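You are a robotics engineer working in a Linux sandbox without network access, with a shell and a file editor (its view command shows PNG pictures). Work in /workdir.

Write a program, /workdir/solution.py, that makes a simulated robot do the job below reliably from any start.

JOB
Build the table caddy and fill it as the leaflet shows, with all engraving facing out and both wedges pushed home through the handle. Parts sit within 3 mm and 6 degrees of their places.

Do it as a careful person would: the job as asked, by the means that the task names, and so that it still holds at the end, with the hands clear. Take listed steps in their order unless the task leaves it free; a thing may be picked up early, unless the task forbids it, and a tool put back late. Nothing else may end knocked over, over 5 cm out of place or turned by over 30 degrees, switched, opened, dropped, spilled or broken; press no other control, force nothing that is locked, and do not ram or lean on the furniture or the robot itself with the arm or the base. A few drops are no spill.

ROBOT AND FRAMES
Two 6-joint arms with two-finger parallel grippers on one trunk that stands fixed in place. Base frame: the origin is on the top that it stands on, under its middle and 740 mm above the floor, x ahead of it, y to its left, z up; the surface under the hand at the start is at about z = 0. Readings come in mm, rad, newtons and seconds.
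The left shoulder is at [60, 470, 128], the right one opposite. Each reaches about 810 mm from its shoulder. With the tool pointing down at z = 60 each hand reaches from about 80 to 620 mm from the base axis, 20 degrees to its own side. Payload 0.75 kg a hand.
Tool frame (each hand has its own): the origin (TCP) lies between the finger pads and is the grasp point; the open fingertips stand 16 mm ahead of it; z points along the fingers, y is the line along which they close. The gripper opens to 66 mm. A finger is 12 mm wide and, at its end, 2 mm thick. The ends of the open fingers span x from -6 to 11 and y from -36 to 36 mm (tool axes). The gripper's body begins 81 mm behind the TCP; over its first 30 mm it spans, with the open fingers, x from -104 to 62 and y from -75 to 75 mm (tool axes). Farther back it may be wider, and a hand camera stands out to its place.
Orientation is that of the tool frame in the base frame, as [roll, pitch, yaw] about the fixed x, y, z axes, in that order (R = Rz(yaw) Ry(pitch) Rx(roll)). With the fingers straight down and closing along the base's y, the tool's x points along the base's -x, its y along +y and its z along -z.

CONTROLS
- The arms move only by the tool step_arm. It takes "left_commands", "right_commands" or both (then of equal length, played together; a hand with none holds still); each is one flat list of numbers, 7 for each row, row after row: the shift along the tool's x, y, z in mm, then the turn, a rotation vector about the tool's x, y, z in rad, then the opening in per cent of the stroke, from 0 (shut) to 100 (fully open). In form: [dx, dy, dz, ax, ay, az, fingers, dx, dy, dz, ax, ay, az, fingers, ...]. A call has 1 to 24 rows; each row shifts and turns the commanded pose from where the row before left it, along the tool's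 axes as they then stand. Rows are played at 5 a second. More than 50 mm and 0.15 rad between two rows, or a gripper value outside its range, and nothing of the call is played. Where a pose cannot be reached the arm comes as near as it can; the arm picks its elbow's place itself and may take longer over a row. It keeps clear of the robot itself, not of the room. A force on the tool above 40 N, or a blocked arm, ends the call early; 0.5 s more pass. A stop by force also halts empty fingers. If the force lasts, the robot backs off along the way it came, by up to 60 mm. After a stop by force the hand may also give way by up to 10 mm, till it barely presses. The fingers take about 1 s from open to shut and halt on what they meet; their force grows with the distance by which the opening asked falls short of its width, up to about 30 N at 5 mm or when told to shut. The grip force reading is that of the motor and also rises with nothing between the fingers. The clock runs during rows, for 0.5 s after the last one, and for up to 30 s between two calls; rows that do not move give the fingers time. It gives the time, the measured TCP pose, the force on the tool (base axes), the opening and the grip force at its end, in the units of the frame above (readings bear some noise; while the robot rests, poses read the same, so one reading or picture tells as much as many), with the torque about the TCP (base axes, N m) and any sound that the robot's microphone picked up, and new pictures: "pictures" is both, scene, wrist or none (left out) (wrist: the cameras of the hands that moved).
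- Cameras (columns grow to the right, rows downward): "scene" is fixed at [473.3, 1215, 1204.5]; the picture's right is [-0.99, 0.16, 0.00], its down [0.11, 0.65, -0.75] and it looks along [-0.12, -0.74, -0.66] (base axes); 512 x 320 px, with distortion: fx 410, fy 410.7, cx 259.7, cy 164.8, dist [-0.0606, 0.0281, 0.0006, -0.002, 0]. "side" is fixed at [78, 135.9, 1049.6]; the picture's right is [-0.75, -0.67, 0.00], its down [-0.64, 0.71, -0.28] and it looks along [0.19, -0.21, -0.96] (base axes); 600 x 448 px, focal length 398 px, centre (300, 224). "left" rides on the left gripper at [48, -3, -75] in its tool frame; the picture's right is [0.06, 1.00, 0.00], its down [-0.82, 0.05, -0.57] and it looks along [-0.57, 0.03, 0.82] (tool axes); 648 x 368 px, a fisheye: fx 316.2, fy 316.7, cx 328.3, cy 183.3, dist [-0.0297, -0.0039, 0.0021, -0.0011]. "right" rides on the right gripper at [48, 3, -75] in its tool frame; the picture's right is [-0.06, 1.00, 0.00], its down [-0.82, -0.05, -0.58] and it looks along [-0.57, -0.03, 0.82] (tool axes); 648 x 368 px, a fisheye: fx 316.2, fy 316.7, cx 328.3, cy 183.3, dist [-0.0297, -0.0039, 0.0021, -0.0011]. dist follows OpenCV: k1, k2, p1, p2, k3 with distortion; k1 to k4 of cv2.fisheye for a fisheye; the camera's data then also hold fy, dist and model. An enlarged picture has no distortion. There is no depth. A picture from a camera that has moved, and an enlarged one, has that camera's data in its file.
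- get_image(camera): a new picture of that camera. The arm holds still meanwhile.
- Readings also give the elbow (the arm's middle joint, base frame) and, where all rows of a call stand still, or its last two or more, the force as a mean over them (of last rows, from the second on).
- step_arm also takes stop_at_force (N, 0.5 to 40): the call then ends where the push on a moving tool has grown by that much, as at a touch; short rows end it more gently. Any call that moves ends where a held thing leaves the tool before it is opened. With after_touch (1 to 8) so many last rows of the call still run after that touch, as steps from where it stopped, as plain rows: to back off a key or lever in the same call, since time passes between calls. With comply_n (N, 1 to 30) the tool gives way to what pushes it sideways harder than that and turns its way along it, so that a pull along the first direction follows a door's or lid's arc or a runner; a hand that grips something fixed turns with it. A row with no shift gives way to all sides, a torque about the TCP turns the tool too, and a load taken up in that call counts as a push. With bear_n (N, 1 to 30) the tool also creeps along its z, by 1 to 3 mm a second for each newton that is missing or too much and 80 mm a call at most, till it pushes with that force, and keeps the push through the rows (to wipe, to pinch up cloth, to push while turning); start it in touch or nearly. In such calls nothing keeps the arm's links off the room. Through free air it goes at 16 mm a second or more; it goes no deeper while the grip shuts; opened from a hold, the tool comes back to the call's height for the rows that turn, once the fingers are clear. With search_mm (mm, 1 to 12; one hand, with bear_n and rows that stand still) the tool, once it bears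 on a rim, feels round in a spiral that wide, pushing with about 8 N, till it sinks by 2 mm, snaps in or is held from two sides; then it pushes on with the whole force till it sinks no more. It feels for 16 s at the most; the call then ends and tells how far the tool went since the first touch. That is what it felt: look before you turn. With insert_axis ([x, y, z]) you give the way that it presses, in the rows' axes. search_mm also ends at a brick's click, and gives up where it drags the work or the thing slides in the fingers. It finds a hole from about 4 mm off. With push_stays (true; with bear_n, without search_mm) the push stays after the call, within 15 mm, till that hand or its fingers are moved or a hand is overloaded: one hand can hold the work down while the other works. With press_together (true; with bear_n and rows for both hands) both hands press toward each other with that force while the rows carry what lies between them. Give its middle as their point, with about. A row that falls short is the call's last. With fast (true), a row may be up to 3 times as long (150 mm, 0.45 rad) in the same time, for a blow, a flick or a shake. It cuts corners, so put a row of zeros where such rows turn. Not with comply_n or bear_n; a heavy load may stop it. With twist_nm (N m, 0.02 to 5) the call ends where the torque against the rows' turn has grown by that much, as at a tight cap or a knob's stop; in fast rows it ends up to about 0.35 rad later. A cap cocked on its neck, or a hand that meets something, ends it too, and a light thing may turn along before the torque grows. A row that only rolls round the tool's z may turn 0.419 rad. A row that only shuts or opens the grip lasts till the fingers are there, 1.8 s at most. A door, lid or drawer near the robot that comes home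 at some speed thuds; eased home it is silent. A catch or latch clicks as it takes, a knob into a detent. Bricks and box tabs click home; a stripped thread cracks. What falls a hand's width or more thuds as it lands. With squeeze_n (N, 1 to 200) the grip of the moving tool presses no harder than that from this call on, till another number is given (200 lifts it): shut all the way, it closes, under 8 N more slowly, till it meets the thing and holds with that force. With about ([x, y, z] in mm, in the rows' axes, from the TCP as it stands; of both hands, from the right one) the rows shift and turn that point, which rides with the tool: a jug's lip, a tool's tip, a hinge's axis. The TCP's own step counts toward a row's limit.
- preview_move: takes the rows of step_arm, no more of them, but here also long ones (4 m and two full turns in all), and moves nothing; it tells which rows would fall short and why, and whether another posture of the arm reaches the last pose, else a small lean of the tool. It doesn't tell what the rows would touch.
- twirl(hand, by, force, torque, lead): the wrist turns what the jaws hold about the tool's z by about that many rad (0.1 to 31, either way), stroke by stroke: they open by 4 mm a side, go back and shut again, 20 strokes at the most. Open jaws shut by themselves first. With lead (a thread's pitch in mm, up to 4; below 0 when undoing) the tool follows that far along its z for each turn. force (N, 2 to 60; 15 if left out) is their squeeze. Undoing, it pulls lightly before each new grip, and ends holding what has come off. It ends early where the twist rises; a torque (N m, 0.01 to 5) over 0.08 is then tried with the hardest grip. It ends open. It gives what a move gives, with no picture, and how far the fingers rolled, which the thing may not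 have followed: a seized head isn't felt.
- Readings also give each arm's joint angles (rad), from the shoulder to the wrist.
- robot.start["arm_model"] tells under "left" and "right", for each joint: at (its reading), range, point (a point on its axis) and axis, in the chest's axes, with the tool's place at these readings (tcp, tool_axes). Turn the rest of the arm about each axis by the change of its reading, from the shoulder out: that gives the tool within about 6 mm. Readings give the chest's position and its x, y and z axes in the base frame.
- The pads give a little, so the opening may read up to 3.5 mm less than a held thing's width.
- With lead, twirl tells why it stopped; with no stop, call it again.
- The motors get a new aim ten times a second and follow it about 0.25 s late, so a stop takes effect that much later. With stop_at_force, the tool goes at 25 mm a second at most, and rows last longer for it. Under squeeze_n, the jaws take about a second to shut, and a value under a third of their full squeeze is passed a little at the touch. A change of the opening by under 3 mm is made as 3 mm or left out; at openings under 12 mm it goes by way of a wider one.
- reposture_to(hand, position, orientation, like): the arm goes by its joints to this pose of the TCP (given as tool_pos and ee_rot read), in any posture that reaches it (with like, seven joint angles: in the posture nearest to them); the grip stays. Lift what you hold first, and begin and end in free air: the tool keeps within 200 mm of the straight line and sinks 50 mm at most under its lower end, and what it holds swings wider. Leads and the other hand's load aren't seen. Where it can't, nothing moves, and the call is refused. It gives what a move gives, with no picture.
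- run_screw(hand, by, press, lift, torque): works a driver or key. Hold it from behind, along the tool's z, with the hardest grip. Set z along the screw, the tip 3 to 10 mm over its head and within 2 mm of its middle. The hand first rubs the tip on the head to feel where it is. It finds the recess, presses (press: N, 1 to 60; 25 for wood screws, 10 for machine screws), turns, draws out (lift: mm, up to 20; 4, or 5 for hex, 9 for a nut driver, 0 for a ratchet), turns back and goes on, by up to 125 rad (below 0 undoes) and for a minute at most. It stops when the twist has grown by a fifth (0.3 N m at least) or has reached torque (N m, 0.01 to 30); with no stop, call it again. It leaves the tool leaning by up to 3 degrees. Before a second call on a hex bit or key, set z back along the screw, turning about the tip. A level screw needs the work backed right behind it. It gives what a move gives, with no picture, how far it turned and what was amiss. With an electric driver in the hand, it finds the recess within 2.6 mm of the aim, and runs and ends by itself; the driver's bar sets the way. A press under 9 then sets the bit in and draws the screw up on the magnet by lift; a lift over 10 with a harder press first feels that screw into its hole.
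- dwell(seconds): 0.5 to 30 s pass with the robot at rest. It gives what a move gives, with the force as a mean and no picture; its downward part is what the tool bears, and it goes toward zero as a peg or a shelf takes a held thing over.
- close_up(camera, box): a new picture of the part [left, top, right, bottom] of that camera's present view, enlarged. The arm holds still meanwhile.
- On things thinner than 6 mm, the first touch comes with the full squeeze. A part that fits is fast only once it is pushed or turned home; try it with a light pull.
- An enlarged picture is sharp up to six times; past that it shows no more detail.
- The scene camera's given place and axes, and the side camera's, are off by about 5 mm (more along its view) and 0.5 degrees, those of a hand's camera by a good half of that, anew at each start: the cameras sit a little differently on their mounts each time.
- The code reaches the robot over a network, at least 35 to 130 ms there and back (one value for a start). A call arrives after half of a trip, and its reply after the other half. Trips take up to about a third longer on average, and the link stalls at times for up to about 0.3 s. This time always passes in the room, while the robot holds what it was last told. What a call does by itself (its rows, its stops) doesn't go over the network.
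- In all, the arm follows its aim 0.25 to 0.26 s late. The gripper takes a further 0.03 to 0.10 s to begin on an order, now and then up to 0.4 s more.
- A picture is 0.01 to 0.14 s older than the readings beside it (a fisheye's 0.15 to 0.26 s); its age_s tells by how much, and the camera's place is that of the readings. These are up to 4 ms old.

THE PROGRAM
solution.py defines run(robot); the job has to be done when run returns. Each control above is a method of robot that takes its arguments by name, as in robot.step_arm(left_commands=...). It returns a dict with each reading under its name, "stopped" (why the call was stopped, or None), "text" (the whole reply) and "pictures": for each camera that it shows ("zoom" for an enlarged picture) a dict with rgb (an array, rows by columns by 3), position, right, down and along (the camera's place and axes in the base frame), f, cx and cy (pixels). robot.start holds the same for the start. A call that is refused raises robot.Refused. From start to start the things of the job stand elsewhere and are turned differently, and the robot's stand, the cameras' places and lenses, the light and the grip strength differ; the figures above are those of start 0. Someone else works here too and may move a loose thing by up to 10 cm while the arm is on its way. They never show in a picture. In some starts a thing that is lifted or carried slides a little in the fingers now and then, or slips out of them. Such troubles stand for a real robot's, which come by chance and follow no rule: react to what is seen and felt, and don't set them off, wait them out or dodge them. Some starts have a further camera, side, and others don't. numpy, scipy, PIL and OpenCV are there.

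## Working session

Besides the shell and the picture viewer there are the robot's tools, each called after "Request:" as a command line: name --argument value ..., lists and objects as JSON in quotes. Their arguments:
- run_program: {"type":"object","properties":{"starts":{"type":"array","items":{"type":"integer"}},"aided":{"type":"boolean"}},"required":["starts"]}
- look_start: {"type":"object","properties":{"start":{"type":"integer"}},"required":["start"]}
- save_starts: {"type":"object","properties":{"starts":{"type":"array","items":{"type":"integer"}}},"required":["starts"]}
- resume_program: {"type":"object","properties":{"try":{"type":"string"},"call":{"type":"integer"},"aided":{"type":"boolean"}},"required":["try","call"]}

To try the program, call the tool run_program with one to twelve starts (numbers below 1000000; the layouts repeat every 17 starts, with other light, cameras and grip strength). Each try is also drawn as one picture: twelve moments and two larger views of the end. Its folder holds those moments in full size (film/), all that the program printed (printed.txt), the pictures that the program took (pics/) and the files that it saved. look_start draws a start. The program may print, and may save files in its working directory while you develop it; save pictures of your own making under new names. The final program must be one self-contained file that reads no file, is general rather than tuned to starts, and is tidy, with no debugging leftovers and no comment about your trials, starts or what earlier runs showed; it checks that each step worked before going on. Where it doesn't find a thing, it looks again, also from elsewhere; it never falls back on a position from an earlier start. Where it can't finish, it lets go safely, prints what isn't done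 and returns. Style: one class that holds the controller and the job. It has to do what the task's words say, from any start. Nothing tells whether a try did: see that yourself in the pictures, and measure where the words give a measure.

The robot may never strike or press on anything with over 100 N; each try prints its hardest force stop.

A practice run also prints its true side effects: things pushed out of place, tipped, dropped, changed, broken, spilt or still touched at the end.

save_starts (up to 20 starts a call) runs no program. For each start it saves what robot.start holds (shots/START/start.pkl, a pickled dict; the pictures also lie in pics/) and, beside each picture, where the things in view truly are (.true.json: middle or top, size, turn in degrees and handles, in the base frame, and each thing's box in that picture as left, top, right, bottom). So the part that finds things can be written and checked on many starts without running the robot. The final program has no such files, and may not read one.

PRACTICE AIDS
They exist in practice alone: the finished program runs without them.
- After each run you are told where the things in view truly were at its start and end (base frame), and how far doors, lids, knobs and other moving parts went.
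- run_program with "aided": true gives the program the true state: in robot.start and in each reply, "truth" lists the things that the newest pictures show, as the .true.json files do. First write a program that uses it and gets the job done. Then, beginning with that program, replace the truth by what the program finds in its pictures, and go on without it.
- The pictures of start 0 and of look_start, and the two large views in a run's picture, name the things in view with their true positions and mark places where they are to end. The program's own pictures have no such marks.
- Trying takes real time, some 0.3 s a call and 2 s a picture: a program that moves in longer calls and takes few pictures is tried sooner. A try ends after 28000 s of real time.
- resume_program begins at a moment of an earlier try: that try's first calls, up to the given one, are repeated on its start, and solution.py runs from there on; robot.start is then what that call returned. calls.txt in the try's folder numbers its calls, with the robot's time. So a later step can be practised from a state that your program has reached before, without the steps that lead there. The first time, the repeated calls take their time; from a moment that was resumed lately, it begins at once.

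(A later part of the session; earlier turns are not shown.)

```bash
cd /workdir && cat src/b2_models.py src/b_shapes.py
```

```text
def turned(*profile):
    """A round thing standing on its origin, from (radius, bottom, top) sections. It is searched for from its x."""
    height = profile[-1][2]
    radius, levels = profile[0][0], np.linspace(0.1, 0.85, 4) * profile[0][2]
    solids = [column(*section) for section in profile]
    return Record(flat=False, profile=profile, radius=radius, middle=np.array([0, 0, height / 2]), solids=solids,
                  points=np.vstack([s.points for s in solids]), thick=0.0,
                  covered=np.vstack([lattice([0], [-0.6 * radius, 0.6 * radius], levels), [(0.7 * radius, 0, 4)] * 2]),
                  beside=np.vstack([lattice([0], [-radius - 8, radius + 8], levels), (radius + 2, 0, -7)]))


def round_edges(shape, eye):
    """The outline of a round thing as the eye sees it, in the form of plate_edges."""
    bearing, away = np.arctan2(eye[1], eye[0]), np.hypot(eye[0], eye[1])
    edges = []
    for (radius, bottom, top), kind in zip(shape.profile, (BODY, CAP)):
        half = np.arccos(min(radius / away, 1))
        for angle in (bearing - half, bearing + half) if half > 0.5 else ():
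            out = np.array([np.cos(angle), np.sin(angle), 0])
            edges += [(*radius * out + z * Z, *Z, *out, kind) for z in np.arange(bottom + 4, top - 2, 2.5)]
        rim, z, end = (radius - 0.6, bottom + 0.7, -Z) if kind == BODY else (radius - 0.1, top - 1, Z)
        for angle in np.arange(47) * 2 * np.pi / 47:
            out = np.array([np.cos(angle), np.sin(angle), 0])
            if (eye - z * Z) @ end > 0 or eye @ out > max(radius + 4, away / 2.2):
                edges.append((*rim * out + z * Z, *np.cross(Z, out), *out + end, kind))
    edges = np.reshape(edges, (-1, 10))
    return edges[:, :3], edges[:, 3:6], edges[:, 6:9], edges[:, 9].astype(int)


def fixture(solids, covered=(), beside=()):
    """A thing to keep off. It is found by the points that it covers, and those just beside it."""
    return Record(flat=False, profile=None, solids=solids, middle=np.zeros(3), covered=np.array(covered),
                  beside=np.array(beside))


BOTTLE = turned((21, 0, 102), (18, 104, 121.5), (6, 121.5, 146))
SHAKER = turned((17, 0, 72), (16, 72, 85), (11, 85, 88))
SHAKER_CAP = Record(profile=SHAKER.profile, covered=lattice([-6, 6], [-8, 0, 8], [86]),
                    beside=lattice([0], [-6, 6], [25, 45]))
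DISPENSER = turned((12.6, 0, 72), (13.3, 72, 86.5))
SHAPES = {
    "base": BASE, "handle": HANDLE, "first end wall": END_WALL, "second end wall": END_WALL,
    "far long wall": LONG_WALL, "near long wall": LONG_WALL, "deck": DECK,
    "first wedge": WEDGE, "second wedge": WEDGE, "plaque": PLAQUE,
    "salt": SHAKER, "pepper": SHAKER, "toothpicks": DISPENSER, "ketchup": BOTTLE, "mustard": BOTTLE,
    "racks": fixture([block(-128, 128, -85, 85, -20, 8),
                      *(block(x - 12, x + 12, -85, 85, 0, 24) for x in range(-110, 111, 55)),
                      block(70, 120, -370, -160, -20, 8), block(83, 107, -370, -160, 0, 24),
                      block(-92, 22, -576, -564, 0, 19), block(-92, 22, -506, -494, 0, 19)],
                     [*lattice([-118, -83, 0, 83, 118], [-68, -60, 60, 68], [8]),
                      *lattice([82, 108], [-360, -310, -240, -170], [8])],
                     [*lattice([-83, -28, 28, 83], [-90, 90], [0]), *lattice([-142], [-50, 0, 50], [0]),
                      *lattice([60], [-360, -310, -240, -170], [0]), *lattice([95], [-382, -148], [0])]),
    "walls": fixture([block(380, 900, -1500, 900, 0, 900, step=4000),
                      block(-900, 900, -1500, -875, 0, 900, step=4000)]),
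    "leaflet": fixture([solid([*corners(-98, 98, -211, 211, 0, 0), *corners(0, 0, -211, 211, 268, 268)])],
                       [*lattice([-94], np.linspace(-202, 202, 9), [10]), *lattice([-80], [-202, 202], [50])],
                       [*lattice([-106], np.linspace(-202, 202, 9), [0]), *lattice([-94, -80], [-222, 222], [0])]),
}
MAST = [column(50, 0, 80),
        solid([*corners(-50, 28, -30, 30, 80, 80), *corners(-260, -140, -30, 30, 800, 800)], 20)]
TABLE = [(np.eye(4), [block(-2000, 2000, -2000, 2000, -100, 0, step=4000)])]
STAND = [(np.eye(4), MAST)] + [(shift(*SHOULDER[hand][:2]), [column(100, 0, 40)]) for hand in HANDS]
UNEXPLORED = {"table": block(-2000, 2000, -2000, 2000, -900, 150, step=4000),
              "back": block(480, 2000, -350, 350, 0, 900, step=4000),
              "side": block(-2000, 2000, -2000, -570, 0, 900, step=4000)}
CONDIMENTS = ("salt", "pepper", "toothpicks", "ketchup", "mustard")
TINTS = {"salt": (0.5, 0, 0.5), "pepper": (-0.4, -0.4, -0.2), "toothpicks": (-1.2, 2, -0.8), "ketchup": (1, -1, 0),
         "mustard": (0, 1, -1)}

# Bounds on log(red / green), log(green / blue) and log(green), each less the table's.
WOOD = ((0.03, 0.33, -9), (0.6, 0.95, 9))
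COLOURS = {"salt": ((0.07, 0.06, -0.6), (0.32, 0.38, 9)), "pepper": ((-0.1, -0.1, -9), (0.35, 0.45, -0.85)),
           "toothpicks": ((-9, 0.2, -9), (-0.22, 9, 9)), "ketchup": ((0.75, -9, -9), (9, 9, 9)),
           "mustard": ((0.08, 0.95, -9), (0.7, 9, 9)), "leaflet": ((0.07, 0.06, 0), (0.3, 0.35, 9))}
WEDGES = ("second wedge", "first wedge")
ORDER = ("handle", "first end wall", "second end wall", "near long wall", "far long wall", "deck", *WEDGES,
         *CONDIMENTS, "plaque")

# Where each part stands in the racks, and where the leaflet has it on the base.
IN_RACK = {name: shift(x, y, z) @ turn("z", -90) @ UPRIGHT for name, (x, y, z) in {
    "handle": (110, 0, 16), "first end wall": (-110, 0, 16), "second end wall": (-55, 0, 16),
    "far long wall": (0, 0, 16), "near long wall": (55, 0, 16),
    "first wedge": (95, -345, 8), "second wedge": (95, -280, 8), "plaque": (95, -195, 8)}.items()}
SPARE_SLOT = shift(55, 20, 8) @ turn("z", -90) @ UPRIGHT
TOP = shift(z=BASE_THICK / 2)
ON_BASE = {
    "base": np.eye(4),
    "handle": TOP @ UPRIGHT,
    "first end wall": TOP @ shift(x=-96) @ turn("z", 90) @ UPRIGHT,
    "second end wall": TOP @ shift(x=96) @ turn("z", 90) @ UPRIGHT,
    "far long wall": TOP @ shift(y=56) @ turn("z", 180) @ UPRIGHT,
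    "near long wall": TOP @ shift(y=-56) @ UPRIGHT,
    "deck": TOP @ shift(z=WALL + THICK / 2),
    "first wedge": TOP @ shift(-24, -THICK / 2, WALL + THICK) @ turn("z", 90) @ UPRIGHT,
    "second wedge": TOP @ shift(24, -THICK / 2, WALL + THICK) @ turn("z", 90) @ UPRIGHT,
    "salt": TOP @ shift(-66, -28), "pepper": TOP @ shift(66, -28), "toothpicks": TOP @ shift(0, 37),
    "ketchup": TOP @ shift(-66, 28.5), "mustard": TOP @ shift(66, 28.5),
    "plaque": TOP @ shift(y=-47) @ UPRIGHT,
}
SITE = shift(226, 8, BASE_TOP - BASE_THICK / 2) @ turn("z", 180)
WORK_SPACE = block(-160, 160, -110, 110, -5, 200)
ENGRAVED = {"far long wall": (45, 15, 38), "near long wall": (45, 15, 38), "plaque": (18, 45, 100)}


def half_turned(shape, T):
    """A pose half a turn round: a plate's in its own plane, and anything else's about the vertical."""
    pivot, axis = (shape.covered.mean(0), T[:3, 2]) if shape.flat else (shape.middle, Z)
    return shift(*apply(T, pivot)) @ pose(rot(np.pi * axis) @ T[:3, :3]) @ shift(*-pivot)


def stances(name):
    """The ways that a thing may rest on the table."""
    shape = SHAPES[name]
    if shape.profile:
        return [np.eye(4), shift(z=shape.radius) @ turn("y", 90) @ shift(*-shape.middle)]
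    return [shift(z={"base": SITE[2, 3], "deck": 22}.get(name, 0))]


# ---------------------------------------------------------------- how the things are handled

def grasps(choices, clear, width=THICK, room=18, squeeze=200, press=0.0, brush=0.0):
    """Grasps, from pairs of a cost and a tool pose in the thing's frame.

    The fingers open by `room` more than the width, and are off the thing `clear` further back. Before they shut
    they go `press` deeper, or else as far as what the thing lies on. They may `brush` what is near by so much.
    """
    return [Record(cost=cost, pose=T @ shift(-PAD), held=T @ shift(-PAD), clear=clear, width=width,
                   opening=min(width + room, STROKE), squeeze=squeeze, press=press, brush=brush) for cost, T in choices]


def askew(grasp, angles):
    """A grasp that comes in turned about the fingertips. The thing turns into line as they shut."""
    tips = shift(PAD, 0, TIP - 6)
    return Record(**dict(vars(grasp), pose=grasp.held @ tips @ pose(rot(angles)) @ inv(tips),
                         cost=grasp.cost + 1 + 6 * np.linalg.norm(angles)))


def bolder(grasp):
    """A grasp in which the fingers may nudge what is near."""
    return Record(**dict(vars(grasp), brush=grasp.brush + 4, cost=grasp.cost + 12))


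def face_pinches(places, y, tilts, clear, cost=0.0, brush=0.0):
    """Grasps of a plate's faces with the fingertips at x, y. They come from its top, or tilted from there."""
    return grasps([(cost + abs(tilt - tilts[0]) / 10,
                    shift(x, y) @ turn("z", tilt) @ UPRIGHT @ turn("z", roll) @ shift(z=-TIP))
                   for x in places for tilt in tilts for roll in (0, 180)], clear, brush=brush)


def rim_pinches(shape):
    """Grasps of a plate's faces from all round it."""
    depth, found = min((shape.high - shape.low).min() / 3.6, 16), []
    for point, normal in zip(shape.points[1::5], shape.normals[1::5]):
        tip = point - depth * normal
        if inside(shape, tip[:2]) > 3.5 and ((shape.points - point) @ normal).max() < 9:
            found += face_pinches(tip[:1], tip[1], heading(normal) - np.array([90, 60, 120]), depth + 14,
                                  np.linalg.norm(tip - shape.middle) / 60, 1.5)
    return found


def edge_pinches(places, width, bearing=0, flips=(0, 180), leans=(0, 15, -15, 30, -30, 45, -45)):
    """Grasps of two opposite edges of a lying plate. They close along its y, turned by the bearing."""
    return grasps([(abs(lean) / 10 + abs(x) / 60, shift(x, y) @ turn("z", bearing + roll) @ turn("x", flip)
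                    @ shift(z=0.3 + abs(lean) / 10) @ turn("y", lean) @ DOWN @ shift(z=-TIP))
                   for x, y in places for flip in flips for lean in leans for roll in (0, 180)],
                  8, width, 12, press=4.5, brush=2.5)


def presses(shape, T, random):
    """Some ways to press the fingertips on a thing that lies or leans at T."""
    choices = []
    for spin, lean in zip(random.uniform(0, 360, 300), random.normal(0, 25, 300)):
        if shape.flat:
            spot = random.choice(shape.covered)
            top = shift(*spot) @ turn("x", 180 * (T[2, 2] < 0)) @ turn("z", spin) @ shift(z=THICK / 2)
            cost = np.linalg.norm(spot - shape.covered.mean(0)) / 6 - min(inside(shape, spot[:2]), 7)
        else:
            top = (shift(*0.8 * shape.middle) @ turn("z", heading(T[2, :3])) @ turn("y", 90)
                   @ turn("z", 180 * (spin > 180)) @ shift(z=0.87 * shape.radius))
            cost = 0
        choices.append((cost + abs(lean) / 15, top @ turn("y", lean) @ DOWN @ shift(z=-TIP)))
    return grasps(sorted(choices, key=lambda choice: choice[0]), 8, (4 if shape.flat else shape.radius) - 10, 10)


def apart(first, second):
    """The room between two grippers that hold one thing, while either of them comes or goes."""
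    return min(distances(empty_gripper(first.opening).planes, apply(
        shift(z=a) @ inv(first.held) @ second.held @ shift(z=-b), empty_gripper(second.opening).points)).min()
        for a, b in ((0, 0), (0, 30), (30, 0)))


def passable(choices, others):
    """The grasps that leave room for a second hand in one of some other grasps."""
    places = np.reshape([other.held[:3, 3] for other in others], (-1, 3))
    return [grasp for grasp in choices if any(apart(grasp, others[k]) > 6 for k in np.argsort(
        -np.linalg.norm(places - grasp.held[:3, 3], axis=1))[:20])]


def gate(level, corner=(0, 0), edge=0.0, tilt=0.0, inset=0.0, play=0.6, sides=(1, -1, 1, -1)):
    """An opening that a part meets at a level short of its place, with an edge of some length.

    The part is tilted for a corner to lead. That corner is set in by `inset`, dipped by `depth`, and slid to
    the opening's end, which lies at most `play` beyond. It is deeper than `drop` once all the edge is in.
    The sides tell which corner leads in each attempt, with 0 for neither.
    """
    slope = edge * np.sin(tilt * DEG)
    return Record(level=level, corner=np.array([*corner, 0.0]), tilt=tilt, inset=inset, play=play, sides=sides,
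                  depth=np.clip(0.8 * slope, 0.3, 4), drop=max(slope + 0.6, 2.2))


def handling(hand, host, choices, feet, gates, views, twins=(), back=Y, aside=(0, 0, 0), rescues=(), give=0):
    """How a part is handled: in one of some grasps, or first in one of the rescues if it has fallen.

    The host is the part that guides it in, and `back` is its own axis along which it would come out. The views
    are bearings and tilts to watch it from, and the twins are the turns that leave it looking the same. It has
    room to swerve towards `aside`, in its own frame, on its way in. A part that leans beside its place can
    `give` way to the fingers by so much.
    """
    return Record(hand=hand, host=host, grasps=choices, feet=np.array(feet, float), gates=gates, views=views,
                  twins=[np.eye(4), *twins], back=back, aside=np.array(aside), rescues=rescues, give=give)


def condiment_handling(shape, height):
    spins = [turn("z", angle) for angle in range(0, 360, 20)]
    choices = [(abs(tilt) / 10, shift(z=height) @ spin @ turn("y", tilt) @ DOWN)
               for tilt in (0, 8, -8, 16, -16, 30, -30, 45, -45, 60, -60) for spin in spins]
    sides = [(abs(lean) / 10 + abs(rise) / 10, shift(z=0.42 * height + rise) @ spin @ turn("y", lean + tilt) @ DOWN
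              @ shift(z=7 - TIP)) for rise in (0, 14, -14, 28, -26) for lean in (0, 25, -25, 45, -45)
             for tilt in (90, -90) for spin in spins]
    return handling("right", "deck", grasps(choices, 34, 2 * shape.radius, 24, 15), [(0, 0, 0)],
                    [gate(WALL + THICK)], [(-140, 50), (-50, 50)], spins[1:], Z,
                    rescues=grasps(sides, shape.radius + 12, 2 * shape.radius, 12, 15, brush=2.5))


def end_wall_handling(views, aside):
    return handling("left", "base", face_pinches([-20, 20], 30, LEANS, 30), both(44, -8),
                    [gate(8, (44, -8), 18, 6.5, 1.8)], views, FLIP, aside=aside,
                    rescues=rim_pinches(END_WALL) + edge_pinches([(x, 25) for x in (-53, -18, 0, 18, 53)], WALL))


def long_wall_handling(views):
    gates = [gate(WALL, (92.45, 0), 185, 3.5, 3, 1.5), gate(8, (67, -8), 24, 2, 0.7, sides=(0, 0, 1, 0, -1))]
    edges = edge_pinches([(x, 25) for x in (-80, -34, -17, 0, 17, 34, 80)], WALL)
    return handling("left", "base", face_pinches([0], 38, LEANS, 16), both(67, -8), gates, views, aside=-Z,
                    rescues=rim_pinches(LONG_WALL) + edges, give=9)


def both(x, y, z=0):
    return np.array([(-x, y, z), (x, y, z)])


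LEANS = (0, 10, -10, 20, -20, 30, -30, 40, -40)
FLIP = [turn("y", 180)]
BASE_GRASPS = grasps([(0, shift(x, y) @ turn("z", roll) @ DOWN @ shift(z=-TIP))
                      for x in (-55, 55) for y in (-63.2, 63.2) for roll in (0, 180)], 9, 7, 5.5)
HANDLING = {name: how for names, how in [
    (["base"], handling("left", None, BASE_GRASPS, both(0, 0), [], [])),
    (["handle"], handling(
        "left", "base", face_pinches([0], 105, LEANS, 24), both(67, -8), [gate(8, (67, -8), 24, 6.5, 1.8)],
        [(60, 55), (145, 55)], FLIP, rescues=rim_pinches(HANDLE) + edge_pinches([(-80, 25), (80, 25)], WALL)
        + edge_pinches([(0, 116.2)], 17.7))),
    (["first end wall"], end_wall_handling([(150, 55), (120, 50)], -Z)),
    (["second end wall"], end_wall_handling([(120, 50), (60, 55)], Z)),
    (["far long wall"], long_wall_handling([(60, 55), (145, 55)])),
    (["near long wall"], long_wall_handling([(100, 25), (150, 35)])),
    (["deck"], handling(
        "right", "handle", edge_pinches([(0, 58.2)], 15.5, 0, [0], [0]), both(40, 0, -THICK / 2),
        [gate(125 - WALL)], [(-120, 55), (-35, 55)], back=Z, rescues=rim_pinches(DECK)
        + edge_pinches([(0, 58.2), (-66, 58.3), (66, 58.3)], 15.4) + edge_pinches(both(66, -56)[:, :2], 19.8))),
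    (WEDGES, handling(
        "left", "handle", face_pinches([-7], 23, (45, 50, 40, 55), 18), [(20, 0, 0), (0, 13, 0)], [gate(20)],
        [(175, 45), (150, 35)], back=-X, aside=Y, rescues=face_pinches([11], 6, (-90, -120, -150), 22)
        + rim_pinches(WEDGE) + edge_pinches([(13, 6)], 12) + edge_pinches([(-8, 20), (-8, 26)], 16, 90))),
    (["plaque"], handling(
        "left", "deck", face_pinches([0], 88, LEANS, 28), both(27.5, 0),
        [gate(WALL + THICK, (27.5, 0), 55, 4, 1.8, 1.0)], [(120, 35), (165, 45)],
        rescues=rim_pinches(PLAQUE) + edge_pinches([(0, y) for y in range(8, 105, 16)], 55, 90))),
    (["salt", "pepper"], condiment_handling(SHAKER, 82)),
    (["toothpicks"], condiment_handling(DISPENSER, 82)),
    (["ketchup", "mustard"], condiment_handling(BOTTLE, 93)),
] for name in names}


def spread(*values):
    """Three lengths in mm and three angles in degrees."""
    return np.array(values) * [1, 1, 1, DEG, DEG, DEG]


PLAY = spread(0.5, 0.5, 0.5, 0.12, 0.12, 0.12)
SIGHT = spread(0.06, 0.06, 0.8, 0.25, 0.25, 0.04)
TRUST = np.array([1.0, 0.7, 0.3, 0.5, 0.4])
LEVERS = np.array([550, 550, 400, 220, 220, 110])
RUN_UP = np.array([1.0, -1.8, -1.5, -1.4, 1.4, 1.6]) * DEG
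PARKED = {hand: shift(330, 380 * side, 300) @ turn("z", -20 * side) @ DOWN for hand, side in zip(HANDS, (1, -1))}
SCANS = {"base": [(215, -100), (220, 0)], "left": [(330, 245), (430, 120), (330, 20)],
         "right": [(200, -120), (400, -100), (520, -230), (570, -400), (420, -520), (220, -520), (250, -410),
                   (330, -300)]}
MARGIN, ARM_MARGIN = 20.0, 10.0


# ---------------------------------------------------------------- the things

THICK = 5.6
BASE_THICK, BASE_TOP = 10.2, 10.5
WALL = 50.0


def arc(x, y, radius, start, end, count=7):
    angles = np.linspace(start, end, count) * DEG
    return list(zip(x + radius * np.cos(angles), y + radius * np.sin(angles)))


def slot(x, y, width, height):
    return [(x + sx * width / 2, y + sy * height / 2) for sx, sy in ((-1, -1), (1, -1), (1, 1), (-1, 1))]


def hole(x, y, diameter):
    return arc(x, y, diameter / 2, 0, 350, 36)


def tab(x, width, y, length):
    side = np.sign(length) * width / 2
    return [(x + side, y), (x + side, y + length), (x - side, y + length), (x - side, y)]


def mirrored(half):
    return half + [(-x, y) for x, y in half[::-1]]


def plate(outline, holes=(), boxes=None, sharp=(-999, 999), thick=THICK):
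    """A flat part in its x-y plane. Its edges are bevelled, and so left out, beyond `sharp` in y."""
    loops = [np.array(outline, float)] + [np.array(h, float)[::-1] for h in holes]
    low, high = loops[0].min(0), loops[0].max(0)
    mask = np.zeros(((high - low + 16) * 2).astype(int)[::-1], np.uint8)
    cv2.fillPoly(mask, [np.round((loop - low + 8) * 32).astype(np.int32) for loop in loops], 1, shift=4)
    depth = (cv2.distanceTransform(mask, cv2.DIST_L2, 3) - cv2.distanceTransform(1 - mask, cv2.DIST_L2, 3)) / 2
    points, normals = [], []
    for loop in loops:
        for a, b in zip(loop, np.roll(loop, -1, 0)):
            length = np.linalg.norm(b - a)
            count = max(1, int(length / 2.5)) if length > 1.2 else 0
            for p in a + (np.arange(count)[:, None] + 0.5) / max(count, 1) * (b - a):
                if sharp[0] < p[1] < sharp[1]:
                    points.append((*p, 0))
                    normals.append(((b - a)[1] / length, (a - b)[0] / length, 0))
    boxes = boxes or [(low[0], high[0], low[1], high[1])]
    shape = Record(flat=True, profile=None, points=np.array(points), normals=np.array(normals), depth=depth, low=low,
                   high=high, thick=thick, middle=np.r_[(low + high) / 2, 0],
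                   solids=[block(*b, -thick / 2, thick / 2, step=6.0) for b in boxes])
    grid = lattice(*np.linspace(low - 7, high + 7, 10).T, [0])
    shape.covered, shape.beside = (grid[side * inside(shape, grid[:, :2]) > 2.5] for side in (1, -1))
    return shape


def inside(shape, xy):
    """How deep points lie inside a plate's outline."""
    index = np.clip(np.round((xy - shape.low + 8) * 2).astype(int), 0, np.array(shape.depth.shape[::-1]) - 1)
    return shape.depth[index[..., 1], index[..., 0]]


def plate_cuts(shape, eye, points, margin):
    """Which sight lines meet a plate before their point, and which meet it behind."""
    rays = points - eye
    limits = np.array([np.r_[shape.low - 2, -shape.thick / 2], np.r_[shape.high + 2, shape.thick / 2]])
    cuts = (limits[:, None] - eye) / np.where(np.abs(rays) < 1e-9, 1e-9, rays)
    enter, leave = np.maximum(cuts.min(0).max(1), 0), cuts.max(0).min(1)
    where = np.linspace(enter, leave, 6)
    met = (enter < leave) & (inside(shape, eye[:2] + where[..., None] * rays[:, :2]) > -margin)
    return (met & (where < 0.998)).any(0), (met & (where >= 0.998)).any(0)


FACE_ON_RIM, FACE_ON_GROUND, RIM_ON_GROUND, BODY, CAP = range(5)


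def plate_edges(shape, eye):
    """The edges that the eye sees: points, tangents, outward directions and kinds."""
    P, N = shape.points, shape.normals
    tangents = np.cross((0, 0, 1), N)
    up = np.array([0, 0, np.copysign(1, eye[2])])
    face, back = P + up * shape.thick / 2, P - up * shape.thick / 2
    rim = ((eye - P) * N).sum(1) > 0
    if abs(eye[2]) < 0.1 * np.linalg.norm(eye - shape.middle):
        probe = P[:, None, :2] + unit(eye - P)[:, None, :2] * np.arange(3, 150, 6)[:, None]
        rim &= (inside(shape, probe) < 0).all(1) & ((unit(eye - P) * N).sum(1) > 0.3)
        outward = np.repeat([up, -up], rim.sum(), 0)
        return (np.vstack([face[rim], back[rim]]), np.vstack([tangents[rim]] * 2), outward,
                np.full(len(outward), RIM_ON_GROUND))
    share = (face[:, 2] - eye[2]) / (back[:, 2] - eye[2])
    clear = rim & (inside(shape, eye[:2] + share[:, None] * (back - eye)[:, :2]) < -0.8)
    return (np.vstack([face, back[clear]]), np.vstack([tangents, tangents[clear]]), np.vstack([N, N[clear]]),
            np.r_[np.where(clear, FACE_ON_RIM, FACE_ON_GROUND), np.full(clear.sum(), RIM_ON_GROUND)])


BOARD = [p for k, (x, y) in enumerate(((101, 61), (-101, 61), (-101, -61), (101, -61)))
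         for p in arc(x, y, 5, 90 * k, 90 * k + 90)]
BASE = plate(BOARD, [slot(x, y, 24.5, 5.85) for x in (-55, 55) for y in (-56, 0, 56)]
             + [slot(x, y, 5.85, 18.5) for x in (-96, 96) for y in (-35, 35)], thick=BASE_THICK)
DECK = plate(BOARD, [slot(x, y, 6.1, 14.6) for x in (-96, 96) for y in (-35, 35)]
             + [slot(0, 0, 100.7, 6.25), slot(0, -47, 56.5, 6.7), hole(0, 37, 29)]
             + [hole(x, y, d) for x in (-66, 66) for y, d in ((-28, 36.3), (28.5, 44.3))])
HANDLE = plate(mirrored(tab(55, 24, 0, -8) + [(92.45, 0), (92.45, WALL), (49.9, WALL)] + arc(35.9, 109, 14, 0, 90)
                        + [(35.9, 125)]),
               [arc(24.5, 95.8, 11.5, -90, 90, 9) + arc(-24.5, 95.8, 11.5, 90, 270, 9)]
               + [slot(x, 61.6, 6.1, 13.6) for x in (-24, 24)],
               [(-92.45, 92.45, -8, WALL), (-50, 50, WALL, 125)], (-5.5, 122.5))
LONG_WALL = plate(mirrored(tab(55, 24, 0, -8) + [(92.45, 0), (92.45, WALL)]), sharp=(-5.5, 999))
END_WALL = plate(mirrored(tab(35, 18, 0, -8) + [(58.9, 0), (58.9, WALL)] + tab(35, 14, WALL, 6)),
                 sharp=(-5.5, 53.5))
PLAQUE = plate(mirrored([(27.5, 0)] + arc(22.5, 107, 5, 0, 90)), sharp=(2.5, 999))
SHEET = plate(slot(0, 0, 420, 282), thick=1.0)
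ON_LEAFLET = shift(-48.2, 0, 132.5) @ turn("z", -90) @ turn("x", 70)
WEDGE = plate([(-16, 0), (20, 0), (20, 11.5), (0, 13), (0, 32), (-16, 32)], boxes=[(-16, 0, 0, 32), (0, 20, 0, 13)])
```

```bash
cd /workdir && cat src/d_estimate.py src/e_motion.py
```

```text
class CaddyJob:
    """The controller of both arms, and the job that it does."""

    def __init__(self, robot):
        self.robot, self.troubles = robot, (RuntimeError, ValueError, robot.Refused)
        self.random = np.random.default_rng(0)
        self.things, self.slots = {}, {}
        self.state, self.cov = np.zeros(0), np.zeros((0, 0))
        self.read, self.anchor, self.joints, self.loads, self.mount, self.lens = {}, {}, {}, {}, {}, {}
        self.opening, self.grasp, self.source, self.snags = {hand: STROKE for hand in HANDS}, {}, None, []
        self.trim = {hand: np.zeros(6) for hand in HANDS}
        self.adrift, self.missing, self.scans, self.unexplored = set(), set(), [], dict(UNEXPLORED)
        self.tries, self.unsteady, self.doubted = dict.fromkeys(HANDLING, 0), {*IN_RACK, "deck"}, []
        for hand in HANDS:
            self.reserve(hand, [2.2 * DEG] * 6 + [0, 0.6 * DEG, 0.8 * DEG, 4 * DEG, 4 * DEG, 0])
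            self.state[self.slots[hand]][6:] = np.array([0, 1, 0.6, 6, 6, 0]) * DEG
            self.reserve(hand + " play", PLAY)
        self.take(robot.start)
        self.aim = dict(self.read)
        for hand in HANDS:
            self.mount[hand] = inv(self.read[hand]) @ camera_pose(robot.start["pictures"][hand])
            self.lens[hand] = make_lens(robot.start["pictures"][hand])
            self.put(hand + " camera", self.mount[hand], spread(3, 3, 3, 0.3, 0.3, 0.3), hand)

    # ------------------------------------------------------------ the estimate

    def reserve(self, name, doubt):
        """Gives a name its own part of the state, or starts that part afresh."""
        if name not in self.slots:
            self.slots[name] = slice(len(self.state), len(self.state) + len(doubt))
            self.state, self.cov = np.pad(self.state, (0, len(doubt))), np.pad(self.cov, (0, len(doubt)))
        part = self.slots[name]
        self.state[part] = self.cov[part] = self.cov[:, part] = 0
        self.cov[part, part] = np.diag(np.square(doubt))

    def put(self, name, T, doubt, parent=None):
        """Takes a thing to be at T in its parent's frame, give or take the doubt."""
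        self.things[name] = Record(pose=T, parent=parent, shape=SHAPES.get(name), lead=0.03)
        self.reserve(name, doubt)

    def relative(self, name, frame):
        return inv(self.where(frame)) @ self.where(name)

    def loosen(self, name, doubt, frame=None):
        """Adds to the doubt about a thing. The doubt is given in some frame, or else in its own."""
        root = np.diag(doubt) if frame is None else adjoint(inv(self.where(name)) @ frame) * doubt
        self.cov[self.slots[name], self.slots[name]] += root @ root.T

    def unsettle(self, name, share=1.0):
        """Allows for a thing having slid without notice: in the fingers, in its slot, or on the table."""
        parent = self.things[name].parent
        if parent in HANDS:
            self.loosen(name, share * spread(4, 0.2, 5, 1.5, 4, 0.6), self.where(parent) @ shift(z=TIP - 8))
        elif parent and SHAPES[name].flat and name != "deck":
            self.loosen(name, share * spread(1, 2, 0.5, 2, 0.3, 1))
        else:
            doubt = spread(0.7, 0.7, 2, 1, 1, 0.3) if parent else spread(5, 5, 0, 0, 0, 2)
            self.loosen(name, share * doubt, shift(*self.where(name)[:3, 3]))

    def take(self, reply):
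        """Notes a reply's readings."""
        self.reply = reply
        for hand in HANDS:
            R = Rotation.from_euler("xyz", reply[hand + "_ee_rot"]).as_matrix()
            self.note(hand, pose(R, reply[hand + "_tool_pos"]))

    def note(self, hand, T, least=40.0):
        """Notes a tool's reading. What the calibration leaves unexplained fades as the arm moves."""
        moved = span(self.anchor.setdefault(hand, T), T)
        if moved > least:
            keep, part, self.anchor[hand] = min(np.exp(-moved / 200), 0.97), self.slots[hand + " play"], T
            self.state[part] *= keep
            self.cov[part] *= keep
            self.cov[:, part] *= keep
            self.loosen(hand + " play", PLAY * np.sqrt(1 - keep ** 2))
        self.read[hand], self.joints[hand] = T, arm_joints(hand, T)
        frames = arm_frames(hand, self.joints[hand])
        self.loads[hand] = joint_loads(frames, joint_twists(frames))

    def true_joints(self, hand, state=None):
        errors = (self.state if state is None else state)[self.slots[hand]]
        return self.joints[hand] + errors[:6] + errors[6:] * self.loads[hand]

    def where(self, name, state=None):
        """The pose of a thing, or of a hand's tool."""
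        state = self.state if state is None else state
        if name in HANDS:
            return arm_frames(name, self.true_joints(name, state))[-1] @ screw(state[self.slots[name + " play"]])
        thing = self.things[name]
        T = thing.pose @ screw(state[self.slots[name]])
        return self.where(thing.parent, state) @ T if thing.parent else T

    def sway(self, name, state):
        """How a thing's twist about the base's origin depends on the state."""
        if name in HANDS:
            slope, own = np.zeros((6, len(state))), name + " play"
            twists = joint_twists(arm_frames(name, self.true_joints(name, state)))
            slope[:, self.slots[name]] = np.hstack([twists, twists * self.loads[name]])
        else:
            parent, own = self.things[name].parent, name
            slope = self.sway(parent, state) if parent else np.zeros((6, len(state)))
        slope[:, self.slots[own]] = adjoint(self.where(name, state))
        return slope

    def arm(self, hand, state=None):
        """The (pose, solids) pairs of an arm, the fingers first."""
        return (gripper(self.where(hand, state), self.reply[hand + "_opening"])
                + links(hand, self.true_joints(hand, state)))

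    def visible_edges(self, view, names, state):
        """For each thing, the edges that nothing hides, in the thing's own frame."""
        camera = self.where(view.hand + " camera", state)
        eye, shown = camera[:3, 3], {}
        poses = {name: self.where(name, state) for name, thing in self.things.items() if thing.shape}
        shapes = {name: self.things[name].shape for name in poses}
        arms = [placed(*part) for part in self.arm(view.hand, state)[:2] + self.arm(OTHER[view.hand], state)]
        for name in names:
            shape, T = shapes[name], poses[name]
            edges = (plate_edges if shape.flat else round_edges)(shape, apply(inv(T), eye))
            points = apply(T, edges[0])
            local = apply(inv(camera), points)
            keep = np.flatnonzero((local[:, 2] > 20) & (points[:, 2] > -20) & in_frame(view, project(view, local)))
            solids = arms + [placed(poses[n], s.solids) for n, s in shapes.items() if n != name and not s.flat]
            if len(keep):
                keep = keep[~blocked(np.vstack(solids), eye, points[keep], 1.0)]
            if len(keep) and "racks" in poses:
                beyond = points[keep] + 3 * (points[keep] - eye)
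                backed = blocked(placed(poses["racks"], shapes["racks"].solids), eye, beyond, 1.0)
                keep = keep[~backed | (edges[3][keep] != FACE_ON_GROUND)]
            for other, plate_shape in shapes.items():
                if other != name and plate_shape.flat and len(keep):
                    sight = plate_shape, apply(inv(poses[other]), eye), apply(inv(poses[other]), points[keep])
                    before, behind = plate_cuts(*sight, 0.5)
                    lost = before | behind & (edges[3][keep] == FACE_ON_GROUND)
                    if name == "pepper" and other in ("deck", *WEDGES):  # It is as dark as their holes and rims.
                        lost |= plate_cuts(*sight, 25)[1] & ~plate_cuts(*sight, -2)[1]
                    keep = keep[~lost]
            if len(keep) >= 8:
                shown[name] = [column[keep] for column in edges]
        return shown

    def relate(self, view, shown, state):
        """The edges in the camera's frame, and how the things' twists there depend on the state."""
        camera = view.hand + " camera"
        back, own = inv(self.where(camera, state)), self.sway(camera, state)
        points, tangents, outward, slopes = [], [], [], []
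        for name, (P, T, N, _) in shown.items():
            D = back @ self.where(name, state)
            points.append(apply(D, P))
            tangents.append(T @ D[:3, :3].T)
            outward.append(N @ D[:3, :3].T)
            slopes.append(adjoint(back) @ (self.sway(name, state) - own))
        owner = np.repeat(np.arange(len(shown)), [len(P) for P in points])
        kinds = np.concatenate([edges[3] for edges in shown.values()])
        return np.vstack(points), np.vstack(tangents), np.vstack(outward), kinds, owner, np.vstack(slopes)

    def rough_fit(self, view, names):
        """The likely state whose outlines lie nearest to the picture's edges, found by sampling."""
        shown = self.visible_edges(view, names, self.state)
        if not shown:
            return self.state
        points, tangents, outward, kinds, owner, slopes = self.relate(view, shown, self.state)
        usable = [np.flatnonzero((owner == k) & np.isin(kinds, (FACE_ON_RIM, FACE_ON_GROUND, BODY)))
                  for k in range(len(shown))]
        tints = [TINTS.get(name) if len(index) > 12 else None for name, index in zip(shown, usable)]
        usable = [index if len(index) > 12 else np.flatnonzero((owner == k) & (kinds != RIM_ON_GROUND))
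                  for k, index in enumerate(usable)]
        total = sum(map(len, usable))
        if total < 8:
            return self.state
        pick = np.concatenate([index[::min(total // 120, len(index) // 25) + 1] for index in usable])
        view.edges.update({tint: edge_distances(edge_sectors(view, tint)) for tint in set(tints) - set(view.edges)})
        maps = np.vstack(list(view.edges.values()))
        points, owner = points[pick], owner[pick]
        normals = edge_lines(view, points, tangents[pick], outward[pick])[1]
        sectors = np.round(np.arctan2(normals[:, 1], normals[:, 0]) * 8 / np.pi).astype(int) % 16
        sectors += 16 * np.array([list(view.edges).index(tint) for tint in tints])[owner]
        values, vectors = np.linalg.eigh(slopes @ self.cov @ slopes.T)
        basis = self.cov @ slopes.T @ vectors / np.sqrt(np.maximum(values, 1e-12))
        twists = (slopes @ basis).reshape(len(shown), 6, -1)[owner]
        moves = (twists[:, :3] + np.cross(twists[:, 3:], points[:, :, None], axis=1)).astype(np.float32)
        draws = self.random.normal(size=(3000, basis.shape[1])) * np.linspace(0, 1.4, 3000)[:, None] ** 0.5
        for limit in np.array([14, 10, 7, 5, 3]) * max(1, view.focal[0] / 450):
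            moved = points.astype(np.float32) + np.moveaxis(moves @ draws.T.astype(np.float32), 2, 0)
            index = np.clip(project(view, moved) + 0.5, 0, view.size - 1).astype(int)
            cost = np.minimum(maps[sectors, index[..., 1], index[..., 0]].astype(float) / limit, 1).mean(1)
            elite = draws[np.argsort(cost + 0.002 * np.square(draws).sum(1))[:20]]
            parents = elite[self.random.integers(0, [[6], [20], [20]], (3, 800))]
            draws = np.vstack([elite, parents[0] + 0.6 * (parents[1] - parents[2])
                               + 0.01 * limit * self.random.normal(size=parents[0].shape)])
        return self.state + basis @ elite[0]

    def fit(self, view, names, rough=False):
        """Fits outlines to a picture. Gives the new state and covariance, and the share of edges found."""
        state = self.rough_fit(view, names) if rough else self.state
        first, slack = 7 * max(1, view.focal[0] / 450), {}
        for step, reach in enumerate((first, first * 0.7, first * 0.5, 2.5, 2.5)):
            if step % 2 == 0:
                shown = self.visible_edges(view, names, state)
                if not shown:
                    return Record(state=self.state, cov=self.cov, found=0, share={}, count={})
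            points, tangents, outward, kinds, owner, slopes = self.relate(view, shown, state)
            extra = np.array([slack.get(name, np.zeros(6)) for name in shown])
            points = points + extra[owner, :3] + np.cross(extra[owner, 3:], points)
            pixels, normals, gradients = edge_lines(view, points, tangents, outward)
            offsets, clarity = seek_edges(view, pixels, normals, kinds, reach)
            rows = np.zeros((len(points), len(slopes)))
            rows[np.arange(len(points))[:, None], 6 * owner[:, None] + np.arange(6)] = np.c_[
                gradients, np.cross(points, gradients)]
            scale = np.linalg.norm(gradients, axis=1)
            trust = clarity * TRUST[kinds] / (0.3 + 0.08 * scale ** 2)
            noise = block_diag(*(sight_noise(points[owner == k].mean(0)) for k in range(len(shown))))
            link = self.cov @ slopes.T
            prior, done, misses = slopes @ link + noise, slopes @ (state - self.state) + extra.ravel(), offsets
            for _ in range(4):
                weights = trust / (1 + (misses / (0.3 * reach + 0.1 * scale)) ** 2) ** 2
                information = rows.T @ (rows * weights[:, None])
                gain = np.linalg.inv(np.eye(len(slopes)) + information @ prior)
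                pull = gain @ (rows.T @ (weights * offsets) + information @ done)
                misses = offsets - rows @ (prior @ pull - done)
            state, slack = self.state + link @ pull, dict(zip(shown, (noise @ pull).reshape(-1, 6)))
        cov = self.cov - link @ gain @ information @ link.T
        found = (clarity > 0.3) & (np.abs(misses) < 0.8 + np.where(kinds < BODY, 0.25, 0.55) * scale)
        return Record(state=state, cov=(cov + cov.T) / 2, found=found.sum(),
                      share={n: np.average(found[owner == k], weights=TRUST[kinds][owner == k])
                             for k, n in enumerate(shown)},
                      count={n: len(edges[0]) for n, edges in shown.items()})

    def snap(self, hand, points=None):
        """A picture from a hand's camera: the whole of it, or enlarged around some points."""
        if points is None:
            picture = self.robot.get_image(camera=hand)["pictures"][hand]
        else:
            whole = self.lens[hand]
            pixels = np.clip(project(whole, apply(inv(self.where(hand + " camera")), points)), 0, whole.size)
            low, high = pixels.min(0), pixels.max(0)
            half = np.clip((high - low).max() / 2 + 10, 60, whole.size[1] / 2)
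            middle = np.clip((low + high) / 2, half, whole.size - half)
            box = np.r_[middle - half, middle + half].tolist()
            picture = self.robot.close_up(camera=hand, box=box)["pictures"]["zoom"]
        self.note(hand, camera_pose(picture) @ inv(self.mount[hand]), 0.4)
        self.note(OTHER[hand], self.read[OTHER[hand]], 0.4)
        return make_view(picture, hand)

    def match(self, view, names, rough=False):
        """Takes in what a picture shows of some things. Gives how well it shows them, and notes those missing."""
< truncated lines 247-267 >
...name].solids])

    # ------------------------------------------------------------ planning

    def motor_joints(self, hand, q):
        """The readings at which the joints truly stand at q."""
        frames, errors = arm_frames(hand, q), self.state[self.slots[hand]]
        return q - errors[:6] - errors[6:] * joint_loads(frames, joint_twists(frames))

    def reach(self, hand, T):
        """The joint angles for a tool pose, or None where it is out of reach."""
        q = arm_joints(hand, T)
        motor = q - self.state[self.slots[hand]][:6]
        return q if q[2] > JOINT_LOW[2] and (motor > JOINT_LOW).all() and (motor < JOINT_HIGH).all() else None

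    def carried(self, by):
        """The things that go along with a hand or with another thing."""
        own = [name for name, thing in self.things.items() if thing.shape and thing.parent == by]
        return own + [name for other in own for name in self.carried(other)]

    def scene(self, ignore):
        """The (pose, solids) pairs of all that stands on the table."""
        return STAND + [(self.where(name), thing.shape.solids)
                        for name, thing in self.things.items() if thing.shape and name not in ignore]

    def obstacles(self, hand, ignore=(), other_arm=True):
        """Everything that this arm must keep off."""
        scene = gather(TABLE + self.scene([*ignore, *self.carried(hand)])
                       + [(np.eye(4), [zone]) for zone in self.unexplored.values()])
        if other_arm:
            scene.planes = np.vstack([scene.planes, gather(self.arm(OTHER[hand])).planes - [0, 0, 0, ARM_MARGIN]])
        return scene

    def body(self, hand):
        """The gripper in the tool's frame, with what it holds."""
        return gather(gripper(np.eye(4), self.reply[hand + "_opening"])
                      + [(self.relative(name, hand), SHAPES[name].solids) for name in self.carried(hand)])

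    def clearance(self, hand, q, body, scene):
        frames = arm_frames(hand, q)
        cloud = np.vstack([apply(frames[6], body.points), apply(frames[1], UPPER_ARM[0].points),
                           apply(frames[2], LOWER_ARM[0].points)])
        around = apply(inv(frames[6]), scene.points)
        around = around[((around > body.points.min(0) - 30) & (around < body.points.max(0) + 30)).all(1)]
        return min(distances(scene.planes, cloud).min(), distances(body.planes, around).min(initial=np.inf))

    def room_at(self, hand, T, body, scene):
        q = self.reach(hand, T)
        return -np.inf if q is None else self.clearance(hand, q, body, scene)

    def raised(self, hand, T, rise):
        """Joint angles for a pose higher up, drawn in towards the shoulder as far as that takes."""
        inward = unit((SHOULDER[hand] - T[:3, 3]) * [1, 1, 0])
        for draw in (0, 25, 50, 90, 140):
            q = self.reach(hand, shift(*(inward * draw + [0, 0, rise])) @ T)
            if q is not None:
                return q
        return None

    def route(self, hand, goal, margin=MARGIN):
        """Joint angles along a free way to a tool pose, or None."""
        here, start, end = self.where(hand), self.true_joints(hand), self.reach(hand, goal)
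        body, scene = self.body(hand), self.obstacles(hand)
        if end is None or self.clearance(hand, end, body, scene) < 0:
            return None
        ends = [(q, self.clearance(hand, q, body, scene) - 2) for q in (start, end)]

        def free(q):
            need = min(margin, *(room + 0.15 * np.abs((q - other) * LEVERS).max() for other, room in ends))
            return self.clearance(hand, q, body, scene) >= need

        def between(a, b):
            return np.linspace(a, b, int(np.abs((b - a) * LEVERS).max() / 12) + 2)[1:]

        def joined(a, b):
            steps = between(a, b)
            return all(free(q) for k in (3, 1, 4, 2, 0) for q in steps[k::5])

        if joined(start, end):
            return [start, *between(start, end)]
        nodes = [self.raised(hand, T, rise) for T in (here, goal) for rise in (30, 60, 110, 180)]
        nodes += [self.reach(hand, T @ shift(z=-back)) for T in (here, goal) for back in (30, 70, 130)]
        nodes = [q for q in nodes + [self.reach(hand, PARKED[hand]), (start + end) / 2] if q is not None]
        for a, b in self.random.integers(len(nodes), size=(70, 2)):
            q = (nodes[a] + nodes[b]) / 2 + self.random.normal(size=6) * [0.25, 0.2, 0.2, 0.2, 0.2, 0.4]
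            nodes.append(np.clip(q, JOINT_LOW + 0.1, JOINT_HIGH - 0.1))
        nodes = np.array([start, end] + list(filter(free, nodes)))
        lengths, sound = np.linalg.norm((nodes[:, None] - nodes) * LEVERS, axis=2) + 30, set()
        for _ in range(400):
            before, chain = dijkstra(lengths, indices=1, return_predecessors=True)[1], [0]
            if before[0] < 0:
                return None
            while chain[-1] != 1:
                chain.append(before[chain[-1]])
            for a, b in zip(chain, chain[1:]):
                if (a, b) not in sound and not joined(nodes[a], nodes[b]):
                    lengths[a, b] = lengths[b, a] = np.inf
                    break
                sound.add((a, b))
            else:
                return [start] + [q for a, b in zip(chain, chain[1:]) for q in between(nodes[a], nodes[b])]
        return None

    # ------------------------------------------------------------ moving

    def command(self, hand, T):
        """The pose to command for the tool to be truly at T."""
        q = arm_joints(hand, T @ inv(screw(self.state[self.slots[hand + " play"]])))
        return arm_frames(hand, self.motor_joints(hand, q))[-1]

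    def play(self, hand, aims, rest=0, **options):
        """Commands poses one after the other, then rests for some rows."""
        rows, last = [], self.aim[hand]
        for aim in aims:
            step = gap(last, aim)
            count = int(max(np.linalg.norm(step[:3]) / 48, np.linalg.norm(step[3:]) / 0.145)) + 1
            rows += [blend(last, aim, (k + 1) / count) for k in range(count)]
            last = aim
        rows += [last] * rest
        for k in range(0, len(rows), 24):
            numbers = []
            for aim in rows[k:k + 24]:
                step = gap(self.aim[hand], aim)
                step = np.r_[step[:3].round(1), step[3:].round(4)]
                numbers += [*step.tolist(), float(100 * self.opening[hand] / STROKE)]
                self.aim[hand] = self.aim[hand] @ pose(rot(step[3:]), step[:3])
            self.take(self.robot.step_arm(**{hand + "_commands": numbers}, **options))
            if "short" in self.reply["text"]:
                self.adrift.add(hand)
            if self.reply["stopped"] or span(self.aim[hand], self.read[hand]) > 60:
                self.aim[hand] = self.read[hand]
                self.adrift.add(hand)
                raise RuntimeError(f"the {hand} arm was stopped: {self.reply['stopped']}")
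            if any(self.carried(either) and not self.holds(either) for either in HANDS):
                raise RuntimeError("a thing has left the fingers")

    def realign(self, hand):
        """Rows go on from the robot's own aim, which a stop or a release may shift. This sets it anew."""
        T = self.aim[hand]
        try:
            self.take(self.robot.reposture_to(
                hand=hand, position=T[:3, 3].tolist(), like=list(self.reply[hand + "_joint angles"]),
                orientation=Rotation.from_matrix(T[:3, :3]).as_euler("xyz").tolist()))
            self.adrift.discard(hand)
        except self.robot.Refused:
            self.adrift.add(hand)

    def travel(self, hand, goal, rest=2, path=None):
        """Moves the tool to a pose through free air."""
        for margin in (MARGIN, MARGIN / 2, MARGIN / 2, MARGIN / 3):
            path = path or self.route(hand, goal, margin)
        if path is None:
            raise RuntimeError(f"no free way for the {hand} arm")
        if hand in self.adrift:
            self.realign(hand)
        self.trim[hand] = np.zeros(6)
        poses = [arm_frames(hand, q)[-1] for q in path]
        steps = [gap(A, B) for A, B in zip(poses, poses[1:])]
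        times = np.cumsum([0] + [max(np.linalg.norm(s[:3]) / 40, np.linalg.norm(s[3:]) / 0.13) for s in steps])
        count = int(times[-1] * 1.15) + 2
        phase = np.arange(1, count + 1) / count
        moments = (phase - 0.1 * np.sin(2 * np.pi * phase)) * times[-1]
        joints = np.array([np.interp(moments, times, column) for column in np.transpose(path)]).T
        self.play(hand, [self.command(hand, arm_frames(hand, q)[-1]) for q in joints], rest)
        if hand in self.adrift or span(self.aim[hand], self.read[hand]) > 25:
            self.realign(hand)
        self.open_wide(hand)

    def room(self, hand):
        return self.clearance(hand, self.true_joints(hand), self.body(hand), self.obstacles(hand))

    def lift_clear(self, hand):
        """Raises a hand until what it holds is off all else."""
        for _ in range(3):
            higher = shift(z=30) @ self.where(hand)
            if self.room(hand) < 4 and self.reach(hand, higher) is not None:
                self.slide(hand, higher, 8)

    def open_wide(self, hand):
        """Takes empty fingers out of the camera's view, if they have the room."""
        if self.opening[hand] < STROKE and not self.carried(hand) and self.clearance(
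                hand, self.true_joints(hand), empty_gripper(STROKE), self.obstacles(hand)) > 8:
            self.grip(hand, STROKE, 3, squeeze_n=200)

    def park(self, hand):
        if span(self.where(hand), PARKED[hand]) > 60:
            self.travel(hand, PARKED[hand], 0)

    def trimmed(self, hand, T):
        """The joint angles to command so that the tool, held back by friction, comes to rest at T."""
        return arm_joints(hand, self.command(hand, T)) + self.trim[hand]

    def slide(self, hand, goal, pace=10.0, rest=0, **options):
        """Moves the tool straight to a pose."""
        start, end = self.aim[hand], arm_frames(hand, self.trimmed(hand, goal))[-1]
        count = int(span(start, end) / pace) + 1
        self.play(hand, [blend(start, end, (k + 1) / count) for k in range(count)], rest, **options)

    def ease(self, hand, goal, strain=7.0):
        """Moves the tool to a pose bit by bit, and gives up where it is held back by more than the strain."""
        start, end = self.aim[hand], arm_frames(hand, self.trimmed(hand, goal))[-1]
        way, count = unit((end - start)[:3, 3]), int(span(start, end) / 7) + 1
        strain += (end - self.command(hand, goal))[:3, 3] @ way
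        for k in range(count):
            self.play(hand, [blend(start, end, (k + share) / count) for share in (0.5, 1)], k == count - 1)
            if (self.aim[hand] - self.read[hand])[:3, 3] @ way > strain:
                return False
        return True

    def run_in(self, hand, goal, back):
        """Backs off and comes in again. Every joint comes from afar, so its friction acts the same each time."""
        start = arm_joints(hand, shift(*back) @ goal) - arm_joints(hand, goal)
        start = np.where(np.abs(start) > np.abs(RUN_UP) / 2, np.sign(start), np.sign(RUN_UP)) * np.maximum(
            np.abs(start), np.abs(RUN_UP))
        start[1] = min(start[1], RUN_UP[1])
        q = self.trimmed(hand, goal)
        self.play(hand, [arm_frames(hand, q + start * share)[-1]
                         for share in (0.35, 0.7, 1, 1, 0.8, 0.6, 0.4, 0.2, 0)], 2)

    def miss(self, hand, goal, back, points):
        """How far points of the tool's frame lie from where they should. Along the way back it counts less."""
        errors = apply(self.where(hand), points) - apply(goal, points)
        along = errors @ unit(back)
        return max(np.linalg.norm(errors - np.outer(along, unit(back)), axis=1).max(), np.abs(along).max() / 3)

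    def settle(self, hand, goal, back, points, tolerance, runs=5):
        """Runs in to a pose again and again, each time aiming off by what the run before missed."""
        for run in range(runs):
            tried = self.trim[hand].any()
            target = goal if tried else shift(*10 * unit(back)) @ goal
            self.run_in(hand, target, back)
            miss = self.miss(hand, target, back, points)
            if tried and miss < tolerance * (1 + 0.1 * run):
                break
            self.correct(hand, target, 0.4 if tried and miss < 3 else 1)

    def correct(self, hand, goal, share):
        """Aims off by a share of what the tool now misses."""
        error = arm_joints(hand, goal) - arm_joints(hand, self.where(hand))
        self.trim[hand] = np.clip(self.trim[hand] + share * error, -3 * DEG, 3 * DEG)

    def dipped(self, hand, T, point, depth):
        """A tool pose after the shoulder alone has lowered a point of the tool's frame."""
        q = arm_joints(hand, T)
        q[1] += depth / np.linalg.norm((apply(T, point) - SHOULDER[hand])[:2])
        return arm_frames(hand, q)[-1] @ inv(arm_frames(hand, arm_joints(hand, T))[-1]) @ T

    def grip(self, hand, opening, rows=3, **options):
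        self.opening[hand] = opening
        self.play(hand, [], rows, **options)

    # ------------------------------------------------------------ looking

    def viewpoint(self, hand, target, bearing, tilt, distance, roll):
        """The tool pose from which the hand's camera has a point ahead of the fingers."""
        sight = pose(None, target) @ turn("z", bearing) @ turn("y", -tilt) @ turn("z", roll) @ DOWN
        return sight @ shift(z=-distance) @ turn("y", 20) @ shift(*-self.mount[hand][:3, 3])

    def watch(self, hand, points, bearing, tilt, distance, roll=0.0, ignore=()):
        """Brings a hand's camera to where it has a clear view of some points, near the view asked for."""
        target, wish = (points.min(0) + points.max(0)) / 2, np.array([bearing, tilt, distance, roll])
        body, scene = self.body(hand), self.obstacles(hand)
        screens = gather(self.scene([*ignore, *self.carried(hand)]) + self.arm(OTHER[hand])).planes
        sparse, choices = points[::len(points) // 40 + 1], []
        for k in range(160):
            change = self.random.normal(size=4) * k / 80
            T = self.viewpoint(hand, target, *(wish + change * [25, 12, 40, 35]))
            if self.room_at(hand, T, body, scene) > MARGIN:
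                hidden = blocked(screens, apply(T, self.mount[hand][:3, 3]), sparse, -1.0).mean()
                choices.append((np.linalg.norm(change) + 6 * hidden, k, T))
            if choices and min(choices)[0] < k / 60:
                break
        for _, _, T in sorted(choices)[:3]:
            path = self.route(hand, T)
            if path:
                self.travel(hand, T, 3, path)
                return True
        return False

    def look(self, hand, names, points=None, rough=False):
        return self.match(self.snap(hand, points), names, rough)
```

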